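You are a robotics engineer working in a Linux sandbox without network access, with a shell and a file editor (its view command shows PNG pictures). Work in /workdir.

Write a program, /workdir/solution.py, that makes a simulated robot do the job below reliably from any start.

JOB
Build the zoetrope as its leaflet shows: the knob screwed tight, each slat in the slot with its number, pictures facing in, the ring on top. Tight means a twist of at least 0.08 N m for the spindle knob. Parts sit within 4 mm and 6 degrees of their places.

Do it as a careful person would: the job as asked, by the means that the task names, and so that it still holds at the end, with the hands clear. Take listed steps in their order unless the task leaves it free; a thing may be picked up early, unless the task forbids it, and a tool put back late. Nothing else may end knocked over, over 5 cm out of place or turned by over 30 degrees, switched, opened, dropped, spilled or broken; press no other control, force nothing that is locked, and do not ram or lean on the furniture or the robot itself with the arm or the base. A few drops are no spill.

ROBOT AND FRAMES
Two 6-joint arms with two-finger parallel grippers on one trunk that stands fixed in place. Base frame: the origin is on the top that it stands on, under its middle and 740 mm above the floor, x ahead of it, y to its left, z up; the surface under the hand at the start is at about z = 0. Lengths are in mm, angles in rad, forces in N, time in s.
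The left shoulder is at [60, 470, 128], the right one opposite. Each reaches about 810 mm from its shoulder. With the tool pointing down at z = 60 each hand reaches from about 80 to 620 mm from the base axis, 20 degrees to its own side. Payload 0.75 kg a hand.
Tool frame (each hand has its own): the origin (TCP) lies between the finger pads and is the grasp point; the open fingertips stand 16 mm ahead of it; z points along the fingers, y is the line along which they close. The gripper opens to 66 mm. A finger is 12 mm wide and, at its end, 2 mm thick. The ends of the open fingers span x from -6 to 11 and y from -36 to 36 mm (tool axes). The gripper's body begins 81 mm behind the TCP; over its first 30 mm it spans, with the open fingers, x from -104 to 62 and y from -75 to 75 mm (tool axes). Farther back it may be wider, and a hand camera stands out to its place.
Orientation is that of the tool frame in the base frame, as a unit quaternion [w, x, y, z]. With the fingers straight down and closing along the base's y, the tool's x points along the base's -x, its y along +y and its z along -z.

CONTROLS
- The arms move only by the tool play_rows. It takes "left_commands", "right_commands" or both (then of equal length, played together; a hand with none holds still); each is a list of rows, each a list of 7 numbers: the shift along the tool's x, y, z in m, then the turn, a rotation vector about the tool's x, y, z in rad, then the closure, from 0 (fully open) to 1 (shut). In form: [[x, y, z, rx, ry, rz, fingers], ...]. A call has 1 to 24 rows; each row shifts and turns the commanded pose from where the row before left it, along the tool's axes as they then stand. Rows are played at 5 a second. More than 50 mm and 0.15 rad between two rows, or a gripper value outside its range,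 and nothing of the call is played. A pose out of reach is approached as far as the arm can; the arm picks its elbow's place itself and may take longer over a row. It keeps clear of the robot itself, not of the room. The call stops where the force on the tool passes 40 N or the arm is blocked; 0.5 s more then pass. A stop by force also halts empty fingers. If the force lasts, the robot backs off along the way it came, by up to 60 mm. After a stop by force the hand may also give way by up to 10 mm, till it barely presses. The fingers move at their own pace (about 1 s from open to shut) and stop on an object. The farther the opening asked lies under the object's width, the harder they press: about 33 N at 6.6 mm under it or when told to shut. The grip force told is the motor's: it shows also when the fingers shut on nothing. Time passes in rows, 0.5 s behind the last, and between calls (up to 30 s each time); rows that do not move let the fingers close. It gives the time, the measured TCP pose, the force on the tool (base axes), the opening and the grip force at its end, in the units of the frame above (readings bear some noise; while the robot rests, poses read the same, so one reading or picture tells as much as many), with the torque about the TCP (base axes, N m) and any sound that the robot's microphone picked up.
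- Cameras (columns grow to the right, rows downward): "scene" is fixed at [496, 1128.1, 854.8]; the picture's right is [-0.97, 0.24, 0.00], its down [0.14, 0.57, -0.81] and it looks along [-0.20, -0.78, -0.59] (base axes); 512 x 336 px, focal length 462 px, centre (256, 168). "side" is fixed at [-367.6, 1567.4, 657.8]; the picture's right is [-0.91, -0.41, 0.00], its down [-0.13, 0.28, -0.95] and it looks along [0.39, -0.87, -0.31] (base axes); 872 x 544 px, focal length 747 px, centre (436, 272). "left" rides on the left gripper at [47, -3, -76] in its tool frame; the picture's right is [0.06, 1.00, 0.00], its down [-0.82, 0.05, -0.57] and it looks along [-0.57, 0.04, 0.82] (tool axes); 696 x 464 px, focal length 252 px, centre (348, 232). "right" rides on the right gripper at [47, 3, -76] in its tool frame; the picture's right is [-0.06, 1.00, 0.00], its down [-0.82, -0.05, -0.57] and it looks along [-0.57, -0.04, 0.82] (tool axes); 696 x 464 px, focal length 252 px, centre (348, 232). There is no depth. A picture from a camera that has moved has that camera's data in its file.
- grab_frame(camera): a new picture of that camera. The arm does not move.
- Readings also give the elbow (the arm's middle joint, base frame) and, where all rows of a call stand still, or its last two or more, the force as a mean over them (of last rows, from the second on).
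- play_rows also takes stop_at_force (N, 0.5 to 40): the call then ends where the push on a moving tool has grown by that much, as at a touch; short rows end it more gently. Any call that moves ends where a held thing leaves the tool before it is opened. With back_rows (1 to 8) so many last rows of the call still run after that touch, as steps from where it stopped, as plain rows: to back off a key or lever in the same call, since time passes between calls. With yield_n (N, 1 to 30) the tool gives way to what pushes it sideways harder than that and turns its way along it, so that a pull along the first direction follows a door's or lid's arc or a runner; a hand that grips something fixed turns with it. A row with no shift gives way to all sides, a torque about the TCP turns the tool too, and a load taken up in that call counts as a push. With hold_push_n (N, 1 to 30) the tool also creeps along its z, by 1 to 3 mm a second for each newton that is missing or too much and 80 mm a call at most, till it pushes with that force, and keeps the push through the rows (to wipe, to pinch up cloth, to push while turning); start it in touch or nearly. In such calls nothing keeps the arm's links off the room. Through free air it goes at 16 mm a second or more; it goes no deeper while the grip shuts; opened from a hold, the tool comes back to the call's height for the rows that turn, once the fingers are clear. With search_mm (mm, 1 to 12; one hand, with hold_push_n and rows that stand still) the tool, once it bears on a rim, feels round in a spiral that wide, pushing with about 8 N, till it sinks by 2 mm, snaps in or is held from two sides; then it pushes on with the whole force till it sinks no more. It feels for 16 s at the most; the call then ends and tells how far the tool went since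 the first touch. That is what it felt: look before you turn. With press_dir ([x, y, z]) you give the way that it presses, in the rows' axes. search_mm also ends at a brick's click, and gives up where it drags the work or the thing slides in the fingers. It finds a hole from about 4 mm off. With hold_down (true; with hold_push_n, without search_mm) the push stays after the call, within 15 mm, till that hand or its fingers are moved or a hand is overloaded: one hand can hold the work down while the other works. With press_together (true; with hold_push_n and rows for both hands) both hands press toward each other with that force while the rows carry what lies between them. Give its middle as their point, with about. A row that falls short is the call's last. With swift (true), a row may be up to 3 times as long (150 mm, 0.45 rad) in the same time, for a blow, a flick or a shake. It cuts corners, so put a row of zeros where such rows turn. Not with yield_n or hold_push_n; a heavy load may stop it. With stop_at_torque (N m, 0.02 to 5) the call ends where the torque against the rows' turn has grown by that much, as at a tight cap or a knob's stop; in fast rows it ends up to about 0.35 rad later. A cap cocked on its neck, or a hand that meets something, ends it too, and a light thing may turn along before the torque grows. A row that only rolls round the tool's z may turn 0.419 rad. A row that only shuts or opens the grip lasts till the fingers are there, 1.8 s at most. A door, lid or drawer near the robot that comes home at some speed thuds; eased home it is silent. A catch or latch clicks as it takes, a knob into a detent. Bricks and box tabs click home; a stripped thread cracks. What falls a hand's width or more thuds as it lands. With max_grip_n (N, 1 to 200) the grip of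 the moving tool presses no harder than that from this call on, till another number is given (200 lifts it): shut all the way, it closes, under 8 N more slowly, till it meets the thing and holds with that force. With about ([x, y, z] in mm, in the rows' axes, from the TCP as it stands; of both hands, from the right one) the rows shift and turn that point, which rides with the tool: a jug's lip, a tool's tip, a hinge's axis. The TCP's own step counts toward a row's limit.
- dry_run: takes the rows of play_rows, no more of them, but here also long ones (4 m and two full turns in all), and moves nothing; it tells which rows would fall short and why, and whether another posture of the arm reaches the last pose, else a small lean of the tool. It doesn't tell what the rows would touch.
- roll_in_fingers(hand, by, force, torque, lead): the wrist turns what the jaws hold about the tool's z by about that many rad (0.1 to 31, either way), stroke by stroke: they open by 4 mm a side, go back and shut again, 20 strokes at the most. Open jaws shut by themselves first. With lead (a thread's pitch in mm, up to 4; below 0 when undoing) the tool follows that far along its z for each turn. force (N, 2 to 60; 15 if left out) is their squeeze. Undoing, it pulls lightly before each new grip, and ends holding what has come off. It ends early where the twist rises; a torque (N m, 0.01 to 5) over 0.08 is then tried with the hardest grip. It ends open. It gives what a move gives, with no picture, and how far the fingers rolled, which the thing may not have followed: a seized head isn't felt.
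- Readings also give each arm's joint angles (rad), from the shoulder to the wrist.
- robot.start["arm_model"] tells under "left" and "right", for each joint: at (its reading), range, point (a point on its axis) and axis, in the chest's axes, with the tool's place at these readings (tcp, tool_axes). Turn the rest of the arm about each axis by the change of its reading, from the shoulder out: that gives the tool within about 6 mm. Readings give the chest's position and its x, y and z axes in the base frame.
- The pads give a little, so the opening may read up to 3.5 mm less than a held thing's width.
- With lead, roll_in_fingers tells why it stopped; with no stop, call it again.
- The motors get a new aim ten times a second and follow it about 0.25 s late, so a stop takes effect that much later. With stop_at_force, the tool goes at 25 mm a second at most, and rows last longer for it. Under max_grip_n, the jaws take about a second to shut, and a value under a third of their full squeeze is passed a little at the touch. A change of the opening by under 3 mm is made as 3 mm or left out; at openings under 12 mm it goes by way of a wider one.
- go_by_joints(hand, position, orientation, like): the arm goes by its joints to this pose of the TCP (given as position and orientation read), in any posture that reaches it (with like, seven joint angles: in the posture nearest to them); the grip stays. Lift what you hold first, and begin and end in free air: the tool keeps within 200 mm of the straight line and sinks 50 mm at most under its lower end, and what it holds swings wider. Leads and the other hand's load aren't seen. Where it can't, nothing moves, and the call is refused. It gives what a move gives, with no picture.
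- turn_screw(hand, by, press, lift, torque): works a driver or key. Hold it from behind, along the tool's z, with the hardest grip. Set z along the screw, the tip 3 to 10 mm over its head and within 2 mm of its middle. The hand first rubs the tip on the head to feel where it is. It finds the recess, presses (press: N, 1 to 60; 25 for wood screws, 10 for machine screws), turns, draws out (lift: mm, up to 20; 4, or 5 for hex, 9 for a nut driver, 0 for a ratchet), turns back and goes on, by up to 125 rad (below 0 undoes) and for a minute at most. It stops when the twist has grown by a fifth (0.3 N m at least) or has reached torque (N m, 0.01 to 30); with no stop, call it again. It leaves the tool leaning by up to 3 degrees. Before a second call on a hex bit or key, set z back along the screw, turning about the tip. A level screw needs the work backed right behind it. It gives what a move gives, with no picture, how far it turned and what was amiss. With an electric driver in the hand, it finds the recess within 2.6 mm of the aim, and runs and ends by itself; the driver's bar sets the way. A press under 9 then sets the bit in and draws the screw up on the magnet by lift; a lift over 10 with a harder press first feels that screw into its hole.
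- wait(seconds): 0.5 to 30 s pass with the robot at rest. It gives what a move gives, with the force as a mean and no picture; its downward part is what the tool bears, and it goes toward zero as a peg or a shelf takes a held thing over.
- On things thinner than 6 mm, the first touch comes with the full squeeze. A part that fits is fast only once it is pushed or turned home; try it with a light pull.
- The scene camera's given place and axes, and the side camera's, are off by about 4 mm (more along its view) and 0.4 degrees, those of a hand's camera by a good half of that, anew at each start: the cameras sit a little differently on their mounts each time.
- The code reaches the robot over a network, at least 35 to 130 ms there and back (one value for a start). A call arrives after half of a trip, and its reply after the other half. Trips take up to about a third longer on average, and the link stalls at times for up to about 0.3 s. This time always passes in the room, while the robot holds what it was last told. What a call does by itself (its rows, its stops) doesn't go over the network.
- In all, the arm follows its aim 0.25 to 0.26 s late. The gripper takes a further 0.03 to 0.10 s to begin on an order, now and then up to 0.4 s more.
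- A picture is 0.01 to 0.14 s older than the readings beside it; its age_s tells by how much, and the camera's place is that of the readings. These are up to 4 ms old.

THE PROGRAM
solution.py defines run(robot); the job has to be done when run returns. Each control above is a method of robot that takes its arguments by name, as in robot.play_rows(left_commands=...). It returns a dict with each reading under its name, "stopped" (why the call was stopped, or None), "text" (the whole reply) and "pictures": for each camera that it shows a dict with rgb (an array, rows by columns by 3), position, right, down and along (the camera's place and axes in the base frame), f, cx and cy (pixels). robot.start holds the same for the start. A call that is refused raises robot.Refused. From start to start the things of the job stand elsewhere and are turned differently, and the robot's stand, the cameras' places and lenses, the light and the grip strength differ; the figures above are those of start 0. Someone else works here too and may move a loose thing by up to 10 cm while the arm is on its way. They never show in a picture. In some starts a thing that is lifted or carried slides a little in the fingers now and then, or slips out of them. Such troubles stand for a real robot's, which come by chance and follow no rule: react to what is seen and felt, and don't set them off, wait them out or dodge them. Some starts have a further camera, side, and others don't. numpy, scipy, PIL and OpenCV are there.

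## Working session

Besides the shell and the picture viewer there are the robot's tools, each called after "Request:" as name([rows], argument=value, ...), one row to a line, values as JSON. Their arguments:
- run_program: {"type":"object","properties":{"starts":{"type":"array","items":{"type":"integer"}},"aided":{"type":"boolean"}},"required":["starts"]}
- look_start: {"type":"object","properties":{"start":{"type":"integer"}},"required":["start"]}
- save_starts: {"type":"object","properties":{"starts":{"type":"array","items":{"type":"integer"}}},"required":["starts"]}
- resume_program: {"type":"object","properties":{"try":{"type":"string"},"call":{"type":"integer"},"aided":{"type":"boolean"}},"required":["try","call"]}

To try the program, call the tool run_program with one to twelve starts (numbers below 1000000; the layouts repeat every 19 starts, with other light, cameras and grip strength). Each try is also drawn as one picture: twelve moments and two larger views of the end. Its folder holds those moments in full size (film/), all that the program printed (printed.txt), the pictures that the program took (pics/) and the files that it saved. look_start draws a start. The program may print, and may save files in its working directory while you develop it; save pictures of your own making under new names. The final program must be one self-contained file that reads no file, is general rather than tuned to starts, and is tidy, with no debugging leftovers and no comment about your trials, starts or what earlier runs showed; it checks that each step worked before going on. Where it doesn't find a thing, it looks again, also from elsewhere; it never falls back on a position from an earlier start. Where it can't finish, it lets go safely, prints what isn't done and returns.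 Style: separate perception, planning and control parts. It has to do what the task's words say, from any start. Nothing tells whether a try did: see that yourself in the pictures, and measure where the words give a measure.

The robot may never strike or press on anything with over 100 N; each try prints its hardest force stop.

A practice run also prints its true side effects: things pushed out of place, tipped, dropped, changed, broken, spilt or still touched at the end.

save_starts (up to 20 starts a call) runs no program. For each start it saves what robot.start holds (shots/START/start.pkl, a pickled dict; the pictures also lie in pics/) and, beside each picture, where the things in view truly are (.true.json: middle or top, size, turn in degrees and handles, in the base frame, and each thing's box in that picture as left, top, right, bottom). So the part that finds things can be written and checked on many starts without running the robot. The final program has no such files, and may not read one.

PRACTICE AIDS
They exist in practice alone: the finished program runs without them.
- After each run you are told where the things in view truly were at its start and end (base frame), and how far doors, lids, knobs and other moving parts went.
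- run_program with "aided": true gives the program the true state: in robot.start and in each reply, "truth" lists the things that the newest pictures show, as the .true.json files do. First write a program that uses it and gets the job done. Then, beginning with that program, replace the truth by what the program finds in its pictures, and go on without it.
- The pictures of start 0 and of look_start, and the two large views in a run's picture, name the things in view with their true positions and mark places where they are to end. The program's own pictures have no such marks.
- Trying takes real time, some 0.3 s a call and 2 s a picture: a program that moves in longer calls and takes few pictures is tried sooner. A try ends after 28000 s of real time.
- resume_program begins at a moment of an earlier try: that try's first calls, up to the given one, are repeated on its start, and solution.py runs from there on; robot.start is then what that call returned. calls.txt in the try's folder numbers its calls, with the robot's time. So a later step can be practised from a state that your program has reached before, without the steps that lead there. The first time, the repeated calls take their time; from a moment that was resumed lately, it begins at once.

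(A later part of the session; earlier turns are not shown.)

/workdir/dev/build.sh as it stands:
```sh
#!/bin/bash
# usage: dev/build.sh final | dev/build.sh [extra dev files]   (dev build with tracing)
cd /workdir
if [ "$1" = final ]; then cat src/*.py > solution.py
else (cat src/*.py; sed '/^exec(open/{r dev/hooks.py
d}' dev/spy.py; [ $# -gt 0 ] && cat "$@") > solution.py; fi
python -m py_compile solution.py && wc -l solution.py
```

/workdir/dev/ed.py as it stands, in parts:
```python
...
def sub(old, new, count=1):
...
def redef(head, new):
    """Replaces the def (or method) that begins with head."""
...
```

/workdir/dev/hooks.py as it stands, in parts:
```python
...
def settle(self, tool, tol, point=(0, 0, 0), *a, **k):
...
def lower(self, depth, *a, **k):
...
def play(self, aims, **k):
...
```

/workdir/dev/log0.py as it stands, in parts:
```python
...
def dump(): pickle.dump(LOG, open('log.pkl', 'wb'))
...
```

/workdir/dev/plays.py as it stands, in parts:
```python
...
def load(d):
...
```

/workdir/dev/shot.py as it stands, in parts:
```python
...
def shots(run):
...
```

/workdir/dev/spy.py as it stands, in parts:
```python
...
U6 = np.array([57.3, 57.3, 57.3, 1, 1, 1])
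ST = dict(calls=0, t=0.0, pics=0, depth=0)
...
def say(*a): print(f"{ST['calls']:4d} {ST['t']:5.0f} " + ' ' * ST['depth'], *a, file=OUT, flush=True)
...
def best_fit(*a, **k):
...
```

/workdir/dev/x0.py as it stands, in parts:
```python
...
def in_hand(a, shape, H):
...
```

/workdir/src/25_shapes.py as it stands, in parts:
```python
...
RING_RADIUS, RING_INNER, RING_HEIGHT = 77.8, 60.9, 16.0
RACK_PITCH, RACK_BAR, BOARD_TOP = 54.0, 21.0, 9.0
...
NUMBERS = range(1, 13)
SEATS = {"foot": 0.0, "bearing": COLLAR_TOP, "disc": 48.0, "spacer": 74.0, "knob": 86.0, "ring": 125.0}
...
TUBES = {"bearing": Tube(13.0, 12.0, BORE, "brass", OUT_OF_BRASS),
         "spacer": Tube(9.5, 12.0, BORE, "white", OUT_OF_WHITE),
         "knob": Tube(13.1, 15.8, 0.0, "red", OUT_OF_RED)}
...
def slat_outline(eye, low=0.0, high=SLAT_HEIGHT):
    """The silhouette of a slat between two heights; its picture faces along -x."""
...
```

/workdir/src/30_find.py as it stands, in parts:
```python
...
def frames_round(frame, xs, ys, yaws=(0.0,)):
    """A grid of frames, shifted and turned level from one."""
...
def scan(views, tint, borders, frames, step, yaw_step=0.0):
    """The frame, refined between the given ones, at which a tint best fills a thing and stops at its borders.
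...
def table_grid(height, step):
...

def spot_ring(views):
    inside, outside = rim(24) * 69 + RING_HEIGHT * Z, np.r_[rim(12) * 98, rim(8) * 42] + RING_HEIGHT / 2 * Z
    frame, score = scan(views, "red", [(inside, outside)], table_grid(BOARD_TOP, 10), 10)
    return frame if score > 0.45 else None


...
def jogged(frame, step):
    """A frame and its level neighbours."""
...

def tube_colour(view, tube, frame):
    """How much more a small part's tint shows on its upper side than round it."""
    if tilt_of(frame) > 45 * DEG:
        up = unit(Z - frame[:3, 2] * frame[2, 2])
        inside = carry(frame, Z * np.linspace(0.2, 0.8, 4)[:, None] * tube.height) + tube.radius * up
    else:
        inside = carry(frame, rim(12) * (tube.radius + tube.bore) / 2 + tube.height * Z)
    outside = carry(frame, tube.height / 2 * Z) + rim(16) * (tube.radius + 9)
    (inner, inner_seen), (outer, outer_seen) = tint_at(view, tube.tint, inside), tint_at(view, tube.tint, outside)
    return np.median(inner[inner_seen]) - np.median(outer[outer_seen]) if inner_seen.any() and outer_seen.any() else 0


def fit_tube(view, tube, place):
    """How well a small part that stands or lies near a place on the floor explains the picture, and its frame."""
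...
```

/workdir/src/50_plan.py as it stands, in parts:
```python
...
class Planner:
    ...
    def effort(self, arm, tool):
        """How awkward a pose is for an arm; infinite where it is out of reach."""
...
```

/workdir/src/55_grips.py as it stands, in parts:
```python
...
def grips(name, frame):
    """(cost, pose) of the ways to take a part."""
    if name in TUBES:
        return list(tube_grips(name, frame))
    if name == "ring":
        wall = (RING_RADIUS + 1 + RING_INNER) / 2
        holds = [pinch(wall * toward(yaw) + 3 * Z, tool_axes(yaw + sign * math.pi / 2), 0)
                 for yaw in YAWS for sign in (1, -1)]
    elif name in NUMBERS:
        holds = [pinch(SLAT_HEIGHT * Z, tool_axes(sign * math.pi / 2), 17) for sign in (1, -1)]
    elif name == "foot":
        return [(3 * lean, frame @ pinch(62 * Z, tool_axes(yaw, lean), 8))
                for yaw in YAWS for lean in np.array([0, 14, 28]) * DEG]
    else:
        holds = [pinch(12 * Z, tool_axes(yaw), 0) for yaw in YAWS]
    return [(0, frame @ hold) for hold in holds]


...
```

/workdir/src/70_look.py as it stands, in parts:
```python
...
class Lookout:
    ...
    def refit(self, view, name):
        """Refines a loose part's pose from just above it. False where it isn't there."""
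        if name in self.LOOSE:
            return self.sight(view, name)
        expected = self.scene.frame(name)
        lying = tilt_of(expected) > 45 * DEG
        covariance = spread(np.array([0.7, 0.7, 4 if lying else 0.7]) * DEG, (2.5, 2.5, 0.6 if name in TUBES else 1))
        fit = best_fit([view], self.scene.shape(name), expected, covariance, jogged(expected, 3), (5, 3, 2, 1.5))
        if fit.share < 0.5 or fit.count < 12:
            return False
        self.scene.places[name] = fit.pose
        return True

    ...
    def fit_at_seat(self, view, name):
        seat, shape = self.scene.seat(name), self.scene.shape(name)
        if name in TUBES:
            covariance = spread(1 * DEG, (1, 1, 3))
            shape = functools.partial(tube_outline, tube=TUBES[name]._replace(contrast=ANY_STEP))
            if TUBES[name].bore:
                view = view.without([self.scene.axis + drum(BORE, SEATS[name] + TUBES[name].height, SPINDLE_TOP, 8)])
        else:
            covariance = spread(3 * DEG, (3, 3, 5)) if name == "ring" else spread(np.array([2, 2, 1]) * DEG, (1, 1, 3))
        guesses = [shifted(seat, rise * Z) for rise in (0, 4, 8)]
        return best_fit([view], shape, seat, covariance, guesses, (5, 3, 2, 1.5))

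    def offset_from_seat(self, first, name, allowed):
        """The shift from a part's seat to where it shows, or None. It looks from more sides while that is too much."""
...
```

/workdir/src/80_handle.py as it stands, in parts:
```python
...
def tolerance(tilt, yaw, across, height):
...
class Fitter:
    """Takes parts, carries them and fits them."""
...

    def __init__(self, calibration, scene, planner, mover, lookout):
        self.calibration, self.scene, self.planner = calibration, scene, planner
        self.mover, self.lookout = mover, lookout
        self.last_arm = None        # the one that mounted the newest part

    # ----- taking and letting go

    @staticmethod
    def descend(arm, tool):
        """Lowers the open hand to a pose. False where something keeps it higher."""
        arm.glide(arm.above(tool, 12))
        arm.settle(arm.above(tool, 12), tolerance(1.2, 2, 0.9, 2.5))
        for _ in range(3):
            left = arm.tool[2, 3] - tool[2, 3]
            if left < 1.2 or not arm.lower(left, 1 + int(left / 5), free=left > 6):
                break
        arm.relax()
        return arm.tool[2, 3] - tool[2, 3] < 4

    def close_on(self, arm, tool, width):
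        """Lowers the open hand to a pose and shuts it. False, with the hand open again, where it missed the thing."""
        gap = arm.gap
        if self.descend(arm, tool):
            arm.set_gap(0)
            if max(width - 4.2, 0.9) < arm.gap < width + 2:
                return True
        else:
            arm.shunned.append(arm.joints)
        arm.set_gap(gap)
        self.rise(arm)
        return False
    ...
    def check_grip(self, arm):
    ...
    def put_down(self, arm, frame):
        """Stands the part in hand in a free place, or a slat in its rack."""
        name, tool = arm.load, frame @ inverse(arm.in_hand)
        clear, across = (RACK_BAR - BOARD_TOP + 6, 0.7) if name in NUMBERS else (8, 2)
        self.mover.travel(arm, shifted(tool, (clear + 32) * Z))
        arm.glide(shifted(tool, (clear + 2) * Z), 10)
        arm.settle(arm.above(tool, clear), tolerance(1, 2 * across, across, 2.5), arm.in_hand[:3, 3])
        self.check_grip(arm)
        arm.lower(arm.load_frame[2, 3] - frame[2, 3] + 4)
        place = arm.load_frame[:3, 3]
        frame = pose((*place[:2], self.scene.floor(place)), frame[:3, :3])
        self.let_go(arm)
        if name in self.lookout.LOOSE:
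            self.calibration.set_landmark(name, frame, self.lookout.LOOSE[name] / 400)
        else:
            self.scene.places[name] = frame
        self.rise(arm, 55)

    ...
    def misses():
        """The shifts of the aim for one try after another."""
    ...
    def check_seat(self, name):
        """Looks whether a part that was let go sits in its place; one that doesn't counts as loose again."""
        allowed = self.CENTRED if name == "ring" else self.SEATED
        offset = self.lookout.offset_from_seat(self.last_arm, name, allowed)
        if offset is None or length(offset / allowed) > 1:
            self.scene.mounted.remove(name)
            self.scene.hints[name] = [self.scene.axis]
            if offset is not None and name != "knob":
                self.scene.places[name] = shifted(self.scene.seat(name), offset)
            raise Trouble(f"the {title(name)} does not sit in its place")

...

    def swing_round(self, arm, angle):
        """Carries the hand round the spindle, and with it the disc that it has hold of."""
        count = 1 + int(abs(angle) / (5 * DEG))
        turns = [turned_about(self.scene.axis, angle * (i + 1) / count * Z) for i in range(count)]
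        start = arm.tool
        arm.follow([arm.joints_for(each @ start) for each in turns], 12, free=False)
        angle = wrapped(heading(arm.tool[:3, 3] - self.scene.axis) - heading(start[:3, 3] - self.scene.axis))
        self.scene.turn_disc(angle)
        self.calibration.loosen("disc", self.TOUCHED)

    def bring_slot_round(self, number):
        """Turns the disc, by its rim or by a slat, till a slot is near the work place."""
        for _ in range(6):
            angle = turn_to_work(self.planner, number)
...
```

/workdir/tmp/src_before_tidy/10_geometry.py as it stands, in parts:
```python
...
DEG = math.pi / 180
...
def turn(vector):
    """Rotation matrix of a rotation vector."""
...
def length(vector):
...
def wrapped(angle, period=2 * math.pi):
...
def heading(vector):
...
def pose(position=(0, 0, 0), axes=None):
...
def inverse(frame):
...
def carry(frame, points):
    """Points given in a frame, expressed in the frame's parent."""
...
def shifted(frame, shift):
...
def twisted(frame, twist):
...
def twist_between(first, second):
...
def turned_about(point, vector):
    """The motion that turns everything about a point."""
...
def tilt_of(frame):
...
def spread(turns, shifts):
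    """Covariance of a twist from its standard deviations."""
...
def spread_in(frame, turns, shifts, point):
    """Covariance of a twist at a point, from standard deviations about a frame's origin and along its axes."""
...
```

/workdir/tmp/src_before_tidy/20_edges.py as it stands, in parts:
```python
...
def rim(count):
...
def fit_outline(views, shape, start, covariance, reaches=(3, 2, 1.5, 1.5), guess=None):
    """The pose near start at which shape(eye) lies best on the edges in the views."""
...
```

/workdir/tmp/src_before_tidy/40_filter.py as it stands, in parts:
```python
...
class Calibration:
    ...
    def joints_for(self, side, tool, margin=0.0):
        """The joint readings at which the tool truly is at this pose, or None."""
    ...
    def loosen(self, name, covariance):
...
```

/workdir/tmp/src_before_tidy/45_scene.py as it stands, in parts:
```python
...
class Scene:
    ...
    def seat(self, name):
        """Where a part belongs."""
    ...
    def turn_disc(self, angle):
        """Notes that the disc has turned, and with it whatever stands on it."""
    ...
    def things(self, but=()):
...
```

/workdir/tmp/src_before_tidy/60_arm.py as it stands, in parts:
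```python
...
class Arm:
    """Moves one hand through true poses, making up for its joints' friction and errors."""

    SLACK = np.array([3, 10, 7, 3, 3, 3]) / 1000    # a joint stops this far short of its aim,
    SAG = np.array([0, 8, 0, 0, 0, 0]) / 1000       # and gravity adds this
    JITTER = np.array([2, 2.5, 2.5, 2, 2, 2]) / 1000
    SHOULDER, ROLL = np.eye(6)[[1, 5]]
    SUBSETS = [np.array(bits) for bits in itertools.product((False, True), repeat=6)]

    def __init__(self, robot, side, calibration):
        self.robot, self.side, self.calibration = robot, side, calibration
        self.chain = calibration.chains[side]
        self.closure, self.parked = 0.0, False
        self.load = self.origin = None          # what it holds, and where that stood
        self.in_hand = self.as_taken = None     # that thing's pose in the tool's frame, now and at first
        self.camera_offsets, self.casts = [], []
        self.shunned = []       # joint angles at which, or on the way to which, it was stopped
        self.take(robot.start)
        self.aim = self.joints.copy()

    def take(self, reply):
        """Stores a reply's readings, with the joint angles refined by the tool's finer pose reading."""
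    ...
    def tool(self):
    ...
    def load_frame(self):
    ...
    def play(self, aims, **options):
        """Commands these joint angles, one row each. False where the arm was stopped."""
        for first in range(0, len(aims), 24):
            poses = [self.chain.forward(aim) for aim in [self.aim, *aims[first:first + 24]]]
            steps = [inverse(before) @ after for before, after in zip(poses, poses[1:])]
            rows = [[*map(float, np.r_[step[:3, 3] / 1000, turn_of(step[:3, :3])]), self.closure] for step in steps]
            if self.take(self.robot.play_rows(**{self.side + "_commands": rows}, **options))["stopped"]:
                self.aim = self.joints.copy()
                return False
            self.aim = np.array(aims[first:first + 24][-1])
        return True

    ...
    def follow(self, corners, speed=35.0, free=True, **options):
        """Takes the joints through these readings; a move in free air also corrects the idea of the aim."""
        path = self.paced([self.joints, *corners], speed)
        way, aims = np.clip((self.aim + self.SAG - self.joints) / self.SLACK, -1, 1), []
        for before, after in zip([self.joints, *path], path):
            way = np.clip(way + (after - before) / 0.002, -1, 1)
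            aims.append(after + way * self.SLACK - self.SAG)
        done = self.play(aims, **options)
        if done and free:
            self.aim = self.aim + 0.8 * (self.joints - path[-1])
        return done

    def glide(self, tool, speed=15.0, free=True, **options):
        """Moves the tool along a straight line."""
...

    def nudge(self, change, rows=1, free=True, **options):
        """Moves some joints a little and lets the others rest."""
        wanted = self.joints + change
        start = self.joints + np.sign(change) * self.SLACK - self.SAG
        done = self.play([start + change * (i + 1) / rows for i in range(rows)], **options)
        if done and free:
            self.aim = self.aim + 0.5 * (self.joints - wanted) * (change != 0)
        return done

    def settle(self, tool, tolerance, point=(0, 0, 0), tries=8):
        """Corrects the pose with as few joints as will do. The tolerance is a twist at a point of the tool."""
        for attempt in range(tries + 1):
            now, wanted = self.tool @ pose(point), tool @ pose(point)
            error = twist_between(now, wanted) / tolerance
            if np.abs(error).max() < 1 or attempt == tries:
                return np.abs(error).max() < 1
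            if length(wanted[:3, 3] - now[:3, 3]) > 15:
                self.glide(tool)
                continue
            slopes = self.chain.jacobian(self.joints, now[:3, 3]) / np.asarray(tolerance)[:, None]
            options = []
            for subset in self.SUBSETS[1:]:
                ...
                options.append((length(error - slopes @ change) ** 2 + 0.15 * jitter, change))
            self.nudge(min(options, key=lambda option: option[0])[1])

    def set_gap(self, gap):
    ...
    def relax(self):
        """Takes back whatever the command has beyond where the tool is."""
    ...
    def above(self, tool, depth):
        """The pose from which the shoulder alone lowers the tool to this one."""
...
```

View /workdir/tmp/m.png

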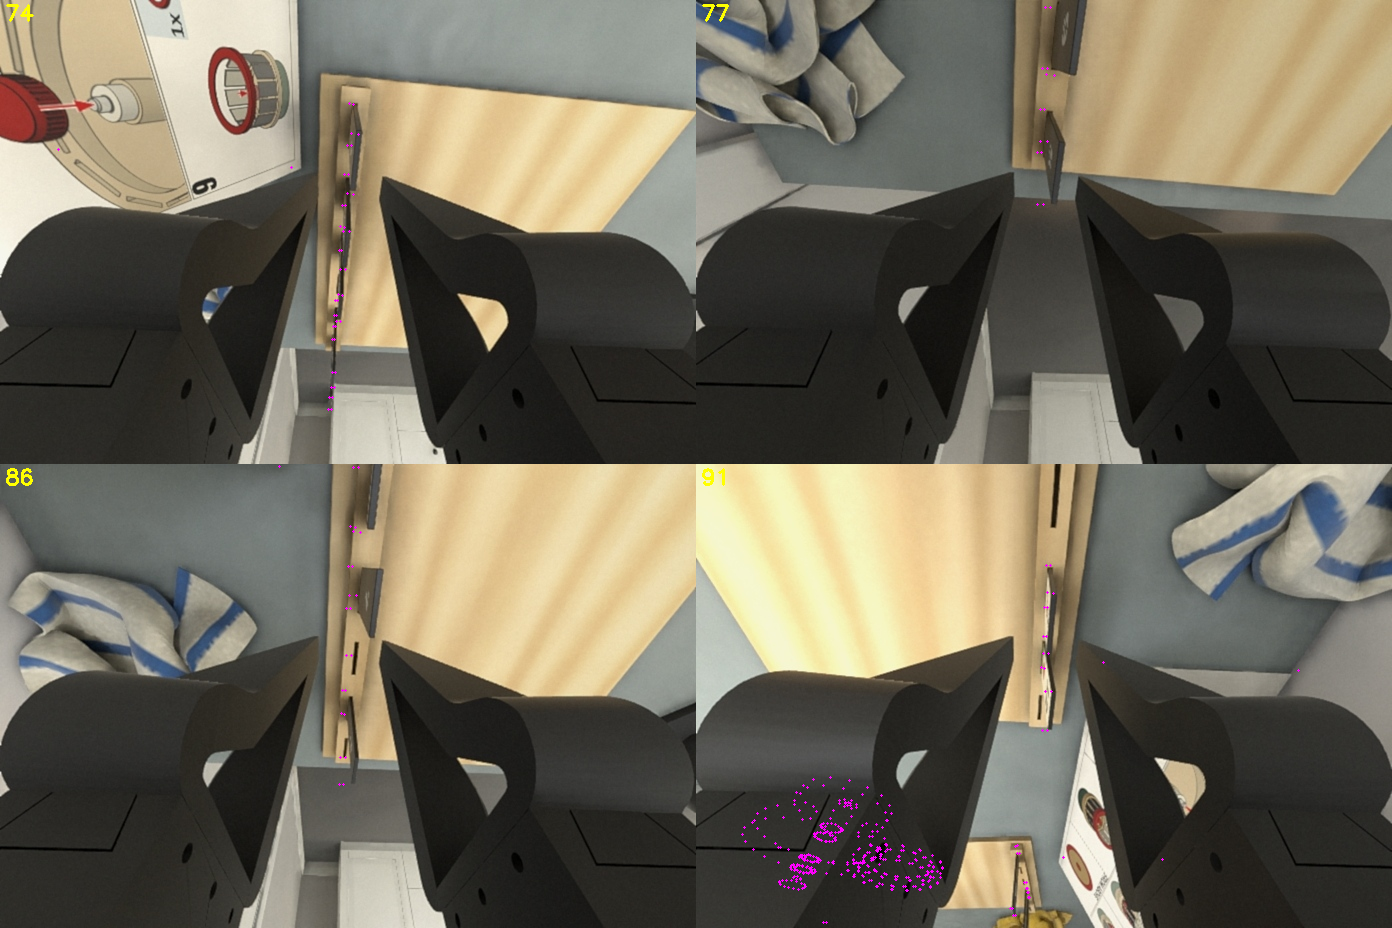

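```bash
cd /workdir; cat > tmp/refit_test.py <<'EOF'
exec(open('/workdir/dev/shot.py').read())
import re, time
shape=lambda eye: slat_outline(eye,14)
def old(v,e):
    return best_fit([v],shape,e,spread(0.7*DEG,(2.5,2.5,1)),jogged(e,3),(5,3,2,1.5))
def new(v,e):
    cov=spread_in(e,np.array([0.7,2.5,0.7])*DEG,(3,2.5,1),e[:3,3])
    g=jogged(e,3)+[e@pose(s*X,turn(l*DEG*Y)) for s in (-5,0,5) for l in (-6,0,6)]
    return best_fit([v],shape,e,cov,g,(5,3,2,1.5))
out=[]
for f in sorted(glob.glob('/workdir/runs/03[4-8]_*/out.txt')+glob.glob('/workdir/runs/04*/out.txt')):
    run=f.split('/')[-2]; g=None
    for l in open(f):
        m=re.search(r'refit v(\d+) (\d+) ->',l)
        if not m: continue
        g=g or shots(run); v=g(int(m[1])); n=int(m[2]); e=v.things[n]
        a,b=old(v,e),new(v,e)
        top=lambda F:carry(inverse(e),carry(F,77*Z))
        T=[t for t in v.truth or [] if t['name'].endswith(' slat')]
        t=min(T,key=lambda t:length(np.array(t['centre'])-carry(e,42*Z))) if T else None
        out.append((run,int(m[1]),n,a.share,b.share,top(a.pose),top(b.pose),tilt_of(b.pose)/DEG,t and t['tilt']))
pickle.dump(out,open('/workdir/tmp/refit.pkl','wb'))
d=np.array([o[6]-o[5] for o in out]); print(len(out),np.percentile(abs(d),[50,90,99,100],axis=0))
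print(np.percentile([o[4] for o in out],[0,1,2,5,10,50]))
for o in sorted(out,key=lambda o:-length(o[6]-o[5]))[:22]: print(*o[:3],'%.2f %.2f'%o[3:5],o[5],o[6],'%.1f'%o[7],o[8])
print('tilted')
for o in sorted(out,key=lambda o:-o[7])[:12]: print(*o[:3],'%.2f %.2f'%o[3:5],o[5],o[6],'%.1f'%o[7],o[8])
EOF
time python tmp/refit_test.py
```

```text
563 [[0.   0.01 0.01]
 [0.03 0.27 0.06]
 [0.1  4.42 0.46]
 [1.92 7.12 0.63]]
[0.67 0.73 0.75 0.79 0.83 0.91]
040_start143 86 7 0.75 0.85 [ 3.32 -6.45 76.9 ] [ 3.61  0.67 76.89] 0.9 8
040_start143 91 7 0.72 0.68 [ 1.94 -5.2  77.32] [ 1.91  1.47 76.86] 2.7 0
037_start122 66 3 0.83 0.79 [ 0.98 -3.68 77.48] [ 1.04  2.57 77.02] 0.4 0
037_start109 61 1 0.96 0.67 [ 0.71  0.7  76.97] [ 0.87  6.28 76.86] 0.5 1
037_start116 102 6 0.81 0.83 [ 0.72  1.21 77.26] [ 0.76  6.13 77.01] 0.5 0
035_start106 91 11 0.94 0.94 [ 1.07 -4.23 77.54] [ 1.13  0.63 76.91] 0.2 0
035_start111 92 11 0.97 0.90 [ 1.03  0.41 77.47] [ 1.07  4.56 77.09] 0.4 0
038_start137 79 6 0.71 0.86 [ 0.95  1.18 77.17] [ 0.95  5.03 77.02] 0.2 0
038_start134 91 11 0.75 0.84 [ 0.6  -0.51 77.37] [ 0.59  2.99 77.01] 0.6 0
034_start66 130 9 0.92 0.94 [ 0.57 -0.8  77.16] [ 0.54  2.41 77.44] 0.3 0
034_start66 126 8 0.94 0.96 [-0.13 -1.63 77.22] [-0.1   1.19 76.86] 0.4 0
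037_start109 82 8 0.89 0.90 [ 1.16  4.67 77.01] [ 1.13  2.07 77.34] 0.3 0
037_start117 81 6 0.91 0.83 [ 0.95  2.53 76.48] [ 0.85 -0.05 76.83] 0.6 0
034_start110 86 7 0.98 0.92 [-0.87 -2.43 76.63] [-0.91  0.09 77.  ] 0.4 0
035_start100 101 12 0.84 0.79 [ 0.59 -1.37 77.33] [ 0.68 -3.81 77.08] 0.2 0
038_start118 88 8 0.87 0.81 [-0.41  1.67 76.63] [-0.52 -0.53 76.89] 0.3 0
037_start122 75 6 0.91 0.89 [-0.29  1.87 76.64] [-0.39 -0.25 76.9 ] 0.3 0
035_start103 79 6 0.86 0.94 [ 2.11  2.48 76.97] [ 2.07  0.41 76.97] 0.4 0
035_start95 92 11 0.96 0.94 [ 0.6  -1.08 77.22] [ 0.62  0.94 77.  ] 0.1 0
038_start115 86 2 0.92 0.90 [ 1.86 -3.02 76.82] [ 1.87 -5.   76.92] 0.5 0
040_start143 77 5 0.53 1.00 [-5.08 -0.55 77.01] [-7.   -0.38 76.96] 1.9 2
037_start121 59 1 0.70 0.71 [-0.04  4.22 77.02] [-0.12  2.3  77.1 ] 0.2 0
tilted
038_start120 69 4 0.94 0.98 [-2.18 -2.53 76.53] [-2.2  -2.58 76.52] 3.4 3
034_start110 101 12 0.74 0.74 [ 2.35 -2.04 76.14] [ 2.37 -2.08 76.17] 3.3 4
040_start143 91 7 0.72 0.68 [ 1.94 -5.2  77.32] [ 1.91  1.47 76.86] 2.7 0
041_start143 80 8 0.94 0.94 [-3.33  0.04 76.57] [-3.33  0.07 76.6 ] 1.9 2
040_start143 77 5 0.53 1.00 [-5.08 -0.55 77.01] [-7.   -0.38 76.96] 1.9 2
034_start47 119 7 0.85 0.87 [ 1.11 -0.73 76.59] [ 1.16 -0.74 76.6 ] 1.9 2
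038_start120 72 5 0.91 0.92 [ 1.37 -1.88 76.56] [ 1.36 -1.91 76.58] 1.8 2
041_start143 86 10 0.94 0.92 [-3.44 -0.36 76.73] [-3.44 -0.34 76.75] 1.4 1
038_start127 91 11 0.91 0.92 [ 0.78  0.81 76.96] [ 0.75 -0.23 76.77] 1.0 0
034_start110 74 3 0.83 0.81 [-1.73 -3.01 77.34] [-1.69 -3.08 77.33] 1.0 0
035_start106 58 1 0.98 0.98 [ 0.01 -0.09 76.84] [ 0.01 -0.07 76.84] 0.9 1
034_start101 81 9 0.89 0.91 [-0.16 -2.74 76.75] [-0.21 -2.7  76.65] 0.9 0
real	0m50.415s
user	0m49.439s
sys	0m0.182s
```

```bash
cd /workdir; cp -r src tmp/src_039; cat > tmp/edit1.py <<'EOF'
import sys; sys.path.insert(0,'dev')
from ed import *
sub('''    JITTER = np.array([2, 2.5, 2.5, 2, 2, 2]) / 1000
''','''    JITTER = np.array([2, 2.5, 2.5, 2, 2, 2]) / 1000
    MOST_LEAD = 0.025       # a joint that falls shorter than this is held up by something
''')
sub('''        self.take(robot.start)
        self.aim = self.joints.copy()
''','''        self.take(robot.start)
        self.aim = self.joints.copy()
        self.lead, self.resting = np.zeros(6), np.zeros(6, bool)    # both since the last longer move
''')
sub('''        """Commands these joint angles, one row each. False where the arm was stopped."""
''','''        """Commands these joint angles, one row each. False where the arm was stopped."""
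        self.resting &= aims[-1] == self.aim
''')
sub('''        done = self.play(aims, **options)
        if done and free:
            self.aim = self.aim + 0.8 * (self.joints - path[-1])
        return done
''','''        done = self.play(aims, **options)
        if done and free:
            self.aim = self.aim + 0.8 * (self.joints - path[-1])
        self.lead = np.zeros(6)
        return done
''')
redef('def nudge(self, change','''
    def nudge(self, change, rows=1, free=True):
        """Moves some joints a little. The others get an aim in the middle of their slack, once, and keep it."""
        wanted, idle = self.joints + change, change == 0
        start = np.where(idle & self.resting, self.aim, self.joints + np.sign(change) * self.SLACK - self.SAG)
        done = self.play([start + change * (i + 1) / rows for i in range(rows)])
        if done and free:
            lead = np.clip(self.lead + np.where(idle, 1, 0.5) * (self.joints - wanted), -self.MOST_LEAD, self.MOST_LEAD)
            self.aim, self.lead = self.aim + lead - self.lead, lead
        self.resting = idle & done
        return done
''')
sub('''            self.nudge(min(options, key=lambda option: option[0])[1])
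''','''            if not self.nudge(min(options, key=lambda option: option[0])[1]):
                return False
''')
sub('''    @staticmethod
    def descend(arm, tool):
        """Lowers the open hand to a pose. False where something keeps it higher."""
        arm.glide(arm.above(tool, 12))
        arm.settle(arm.above(tool, 12), tolerance(1.2, 2, 0.9, 2.5))
        for _ in range(3):
            left = arm.tool[2, 3] - tool[2, 3]
            if left < 1.2 or not arm.lower(left, 1 + int(left / 5), free=left > 6):
                break
        arm.relax()
        return arm.tool[2, 3] - tool[2, 3] < 4
''','''    @staticmethod
    def descend(arm, tool):
        """Lowers the open hand to a pose, anew where it strays sideways. False where something keeps it higher."""
        for _ in range(3):
            arm.glide(arm.above(tool, 12))
            arm.settle(arm.above(tool, 12), tolerance(1.2, 2, 0.9, 2.5))
            for _ in range(3):
                left = arm.tool[2, 3] - tool[2, 3]
                if not 1.2 < left < 17 or not arm.lower(left, 1 + int(left / 5), free=left > 6):
                    break
            arm.relax()
            off = arm.tool[:3, 3] - tool[:3, 3]
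            if off[2] > 4 or length(off[:2]) < 2.5:
                break
        return off[2] < 4
''')
redef('def swing_round(self, arm, angle)','''
    def swing_round(self, arm, angle):
        """Carries the hand round the spindle, as far as it reaches, and with it the disc that it has hold of."""
        count, start = 1 + int(abs(angle) / (5 * DEG)), arm.tool
        corners = [arm.joints]
        with contextlib.suppress(Trouble):
            for i in range(count):
                corners.append(arm.joints_for(turned_about(self.scene.axis, angle * (i + 1) / count * Z) @ start))
        arm.follow(corners, 12, free=False)
        angle = wrapped(heading(arm.tool[:3, 3] - self.scene.axis) - heading(start[:3, 3] - self.scene.axis))
        self.scene.turn_disc(angle)
        self.calibration.loosen("disc", self.TOUCHED)
''')
sub('''        if name in NUMBERS:
            return planner.effort(arm, work @ hold)
''','''        if name in NUMBERS:
            swung = turned_about(scene.axis, 45 * DEG * Z) @ work
            return planner.effort(arm, work @ hold) + 5 * (planner.effort(arm, swung @ hold) == math.inf)
''')
redef('def spot_ring(views)','''
def spot_ring(views, frames):
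    """The ring's rough frame, near one of these, or None."""
    inside, outside = rim(24) * 69 + RING_HEIGHT * Z, np.r_[rim(12) * 98, rim(8) * 42] + RING_HEIGHT / 2 * Z
    frame, score = scan(views, "red", [(inside, outside)], frames, 10)
    return frame if score > 0.45 else None
''')
sub('''        if name == "ring":
            return [frame[:3, 3] for frame in [spot_ring(views)] if frame is not None]
''','''        if name == "ring":
            grids, steps = [table_grid(BOARD_TOP, 10)], np.arange(-30, 31, 10)
            if NUMBERS[-1] in self.scene.mounted:
                grids.insert(0, frames_round(shifted(self.scene.seat(name), 6 * Z), steps, steps))
            return [frame[:3, 3] for frame in (spot_ring(views, grid) for grid in grids) if frame is not None]
''')
sub('''            if name == "ring":
                fit = fit_outline([view], ring_outline, pose(place), spread(4 * DEG, (6, 6, 5)), (8, 5, 3, 2, 1.5))
                best = fit.share * min(1, fit.count / 100), fit.pose
            elif length(place - view.eye) < 280 and best[0] < self.SURE:
                best = max(best, fit_tube(view, TUBES[name], place), key=lambda option: option[0])
''','''            if best[0] < self.SURE and (name == "ring" or length(place - view.eye) < 280):
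                match = fit_ring(view, place) if name == "ring" else fit_tube(view, TUBES[name], place)
                best = max(best, match, key=lambda option: option[0])
''')
sub('''def tube_colour(view, tube, frame):
''','''def tipped(frame, angle):
    """A frame, and the same tipped every way."""
    return [twisted(frame, np.r_[way * angle, 0 * Z]) for way in np.r_[[0 * Z], rim(6)]]


def fit_ring(view, place):
    """How well the ring, lying near a place and perhaps aslant, explains the picture, and its frame."""
    fit = best_fit([view], ring_outline, pose(place), spread(4 * DEG, (6, 6, 5)), tipped(pose(place), 5 * DEG),
                   (8, 5, 3, 2, 1.5))
    return fit.share * min(1, fit.count / 100), fit.pose


def tube_colour(view, tube, frame):
''')
sub('''        lying = tilt_of(expected) > 45 * DEG
        covariance = spread(np.array([0.7, 0.7, 4 if lying else 0.7]) * DEG, (2.5, 2.5, 0.6 if name in TUBES else 1))
        fit = best_fit([view], self.scene.shape(name), expected, covariance, jogged(expected, 3), (5, 3, 2, 1.5))
''','''        guesses, turns = jogged(expected, 3), np.array([0.7, 0.7, 4 if tilt_of(expected) > 45 * DEG else 0.7]) * DEG
        if name == "ring" and expected[2, 3] > SEATS["disc"]:
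            guesses, turns = guesses + tipped(expected, 5 * DEG), 4 * DEG
        covariance = spread(turns, (2.5, 2.5, 0.6 if name in TUBES else 1))
        fit = best_fit([view], self.scene.shape(name), expected, covariance, guesses, (5, 3, 2, 1.5))
''')
sub('''        guesses = [shifted(seat, rise * Z) for rise in (0, 4, 8)]
''','''        guesses = [shifted(seat, rise * Z) for rise in (0, 4, 8)]
        if name == "ring":
            guesses += tipped(shifted(seat, 6 * Z), 5 * DEG)
''')
EOF
python tmp/edit1.py && grep -n "nudge(" src/*.py dev/hooks.py dev/spy.py; awk 'length>120' src/*.py
```

```text
src/60_arm.py:125:    def nudge(self, change, rows=1, free=True):
src/60_arm.py:154:            if not self.nudge(min(options, key=lambda option: option[0])[1]):
src/60_arm.py:175:        return self.nudge(self.SHOULDER * depth / length((self.tool[:3, 3] - self.chain.shoulder)[:2]), rows, free)
```

```bash
cd /workdir; grep -n "read_racks" runs/041_start162/out.txt | head; python dev/shot.py 041_start162 $(python - <<'EOF'
import pickle
S=pickle.load(open('/workdir/runs/041_start162/shots.pkl','rb'))
print(*[s['id'] for s in S if 1 not in s['mounted'] and len([k for k in s['things'] if isinstance(k,tuple)])][-2:], S[-6]['id'], S[-3]['id'])
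EOF
)
```

```text
46:  46    63  read_racks 
47:  56    87  read_racks  -> None [(1, [491.0, -223.0]), (2, [510.0, 373.0]), (3, [507.0, -384.0]), (4, [512.0, 211.0]), (5, [509.0, 481.0]), (6, [485.0, -169.0]), (7, [511.0, 319.0]), (8, [502.0, -331.0]), (9, [509.0, 427.0]), (10, [479.0, -116.0]), (11, [496.0, -277.0]), (12, [511.0, 265.0])]
```

View /workdir/tmp/m.png

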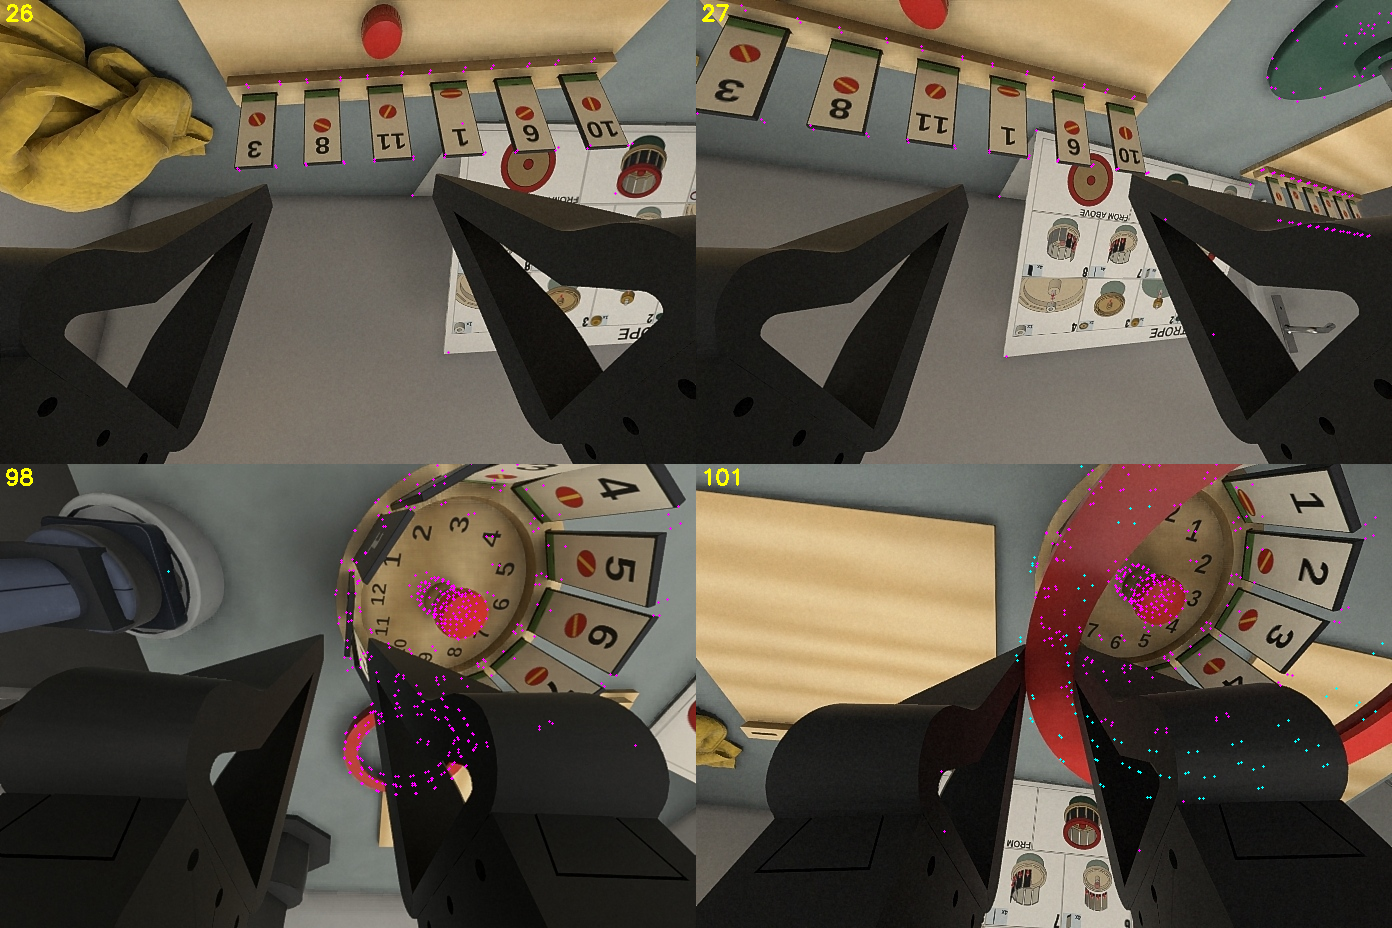

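```bash
cd /workdir; cat > tmp/edit2.py <<'EOF'
import sys; sys.path.insert(0,'dev')
from ed import *
sub('''            self.scene.hints[name] = [self.scene.axis]
''','''            self.scene.hints[name] = [self.scene.seat(name)[:3, 3]]
''')
sub('''        arm.glide(shifted(tool, (clear + 2) * Z), 10)
        arm.settle(arm.above(tool, clear), tolerance(1, 2 * across, across, 2.5), arm.in_hand[:3, 3])
        self.check_grip(arm)
        arm.lower(arm.load_frame[2, 3] - frame[2, 3] + 4)
        place = arm.load_frame[:3, 3]
''','''        for miss in self.misses() * 1.6:
            arm.glide(shifted(tool, miss + (clear + 2) * Z), 10)
            arm.settle(arm.above(shifted(tool, miss), clear), tolerance(1, 2 * across, across, 2.5), arm.in_hand[:3, 3])
            self.check_grip(arm)
            arm.lower(arm.load_frame[2, 3] - frame[2, 3] + 4)
            if name not in NUMBERS or arm.load_frame[2, 3] < RACK_BAR - 5:
                break
        place = arm.load_frame[:3, 3]
''')
EOF
python tmp/edit2.py
cat >> dev/hooks.py <<'EOF'
_descend = Fitter.descend
def descend(arm, tool):
    n = ST['calls']; r = _descend(arm, tool)
    say('descend', r, 'calls', ST['calls'] - n, 'off', twist_between(tool, arm.tool) * U6)
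    return r
Fitter.descend = staticmethod(descend)
EOF
dev/build.sh; awk 'length>120' src/*.py
```

```text
2928 solution.py
```

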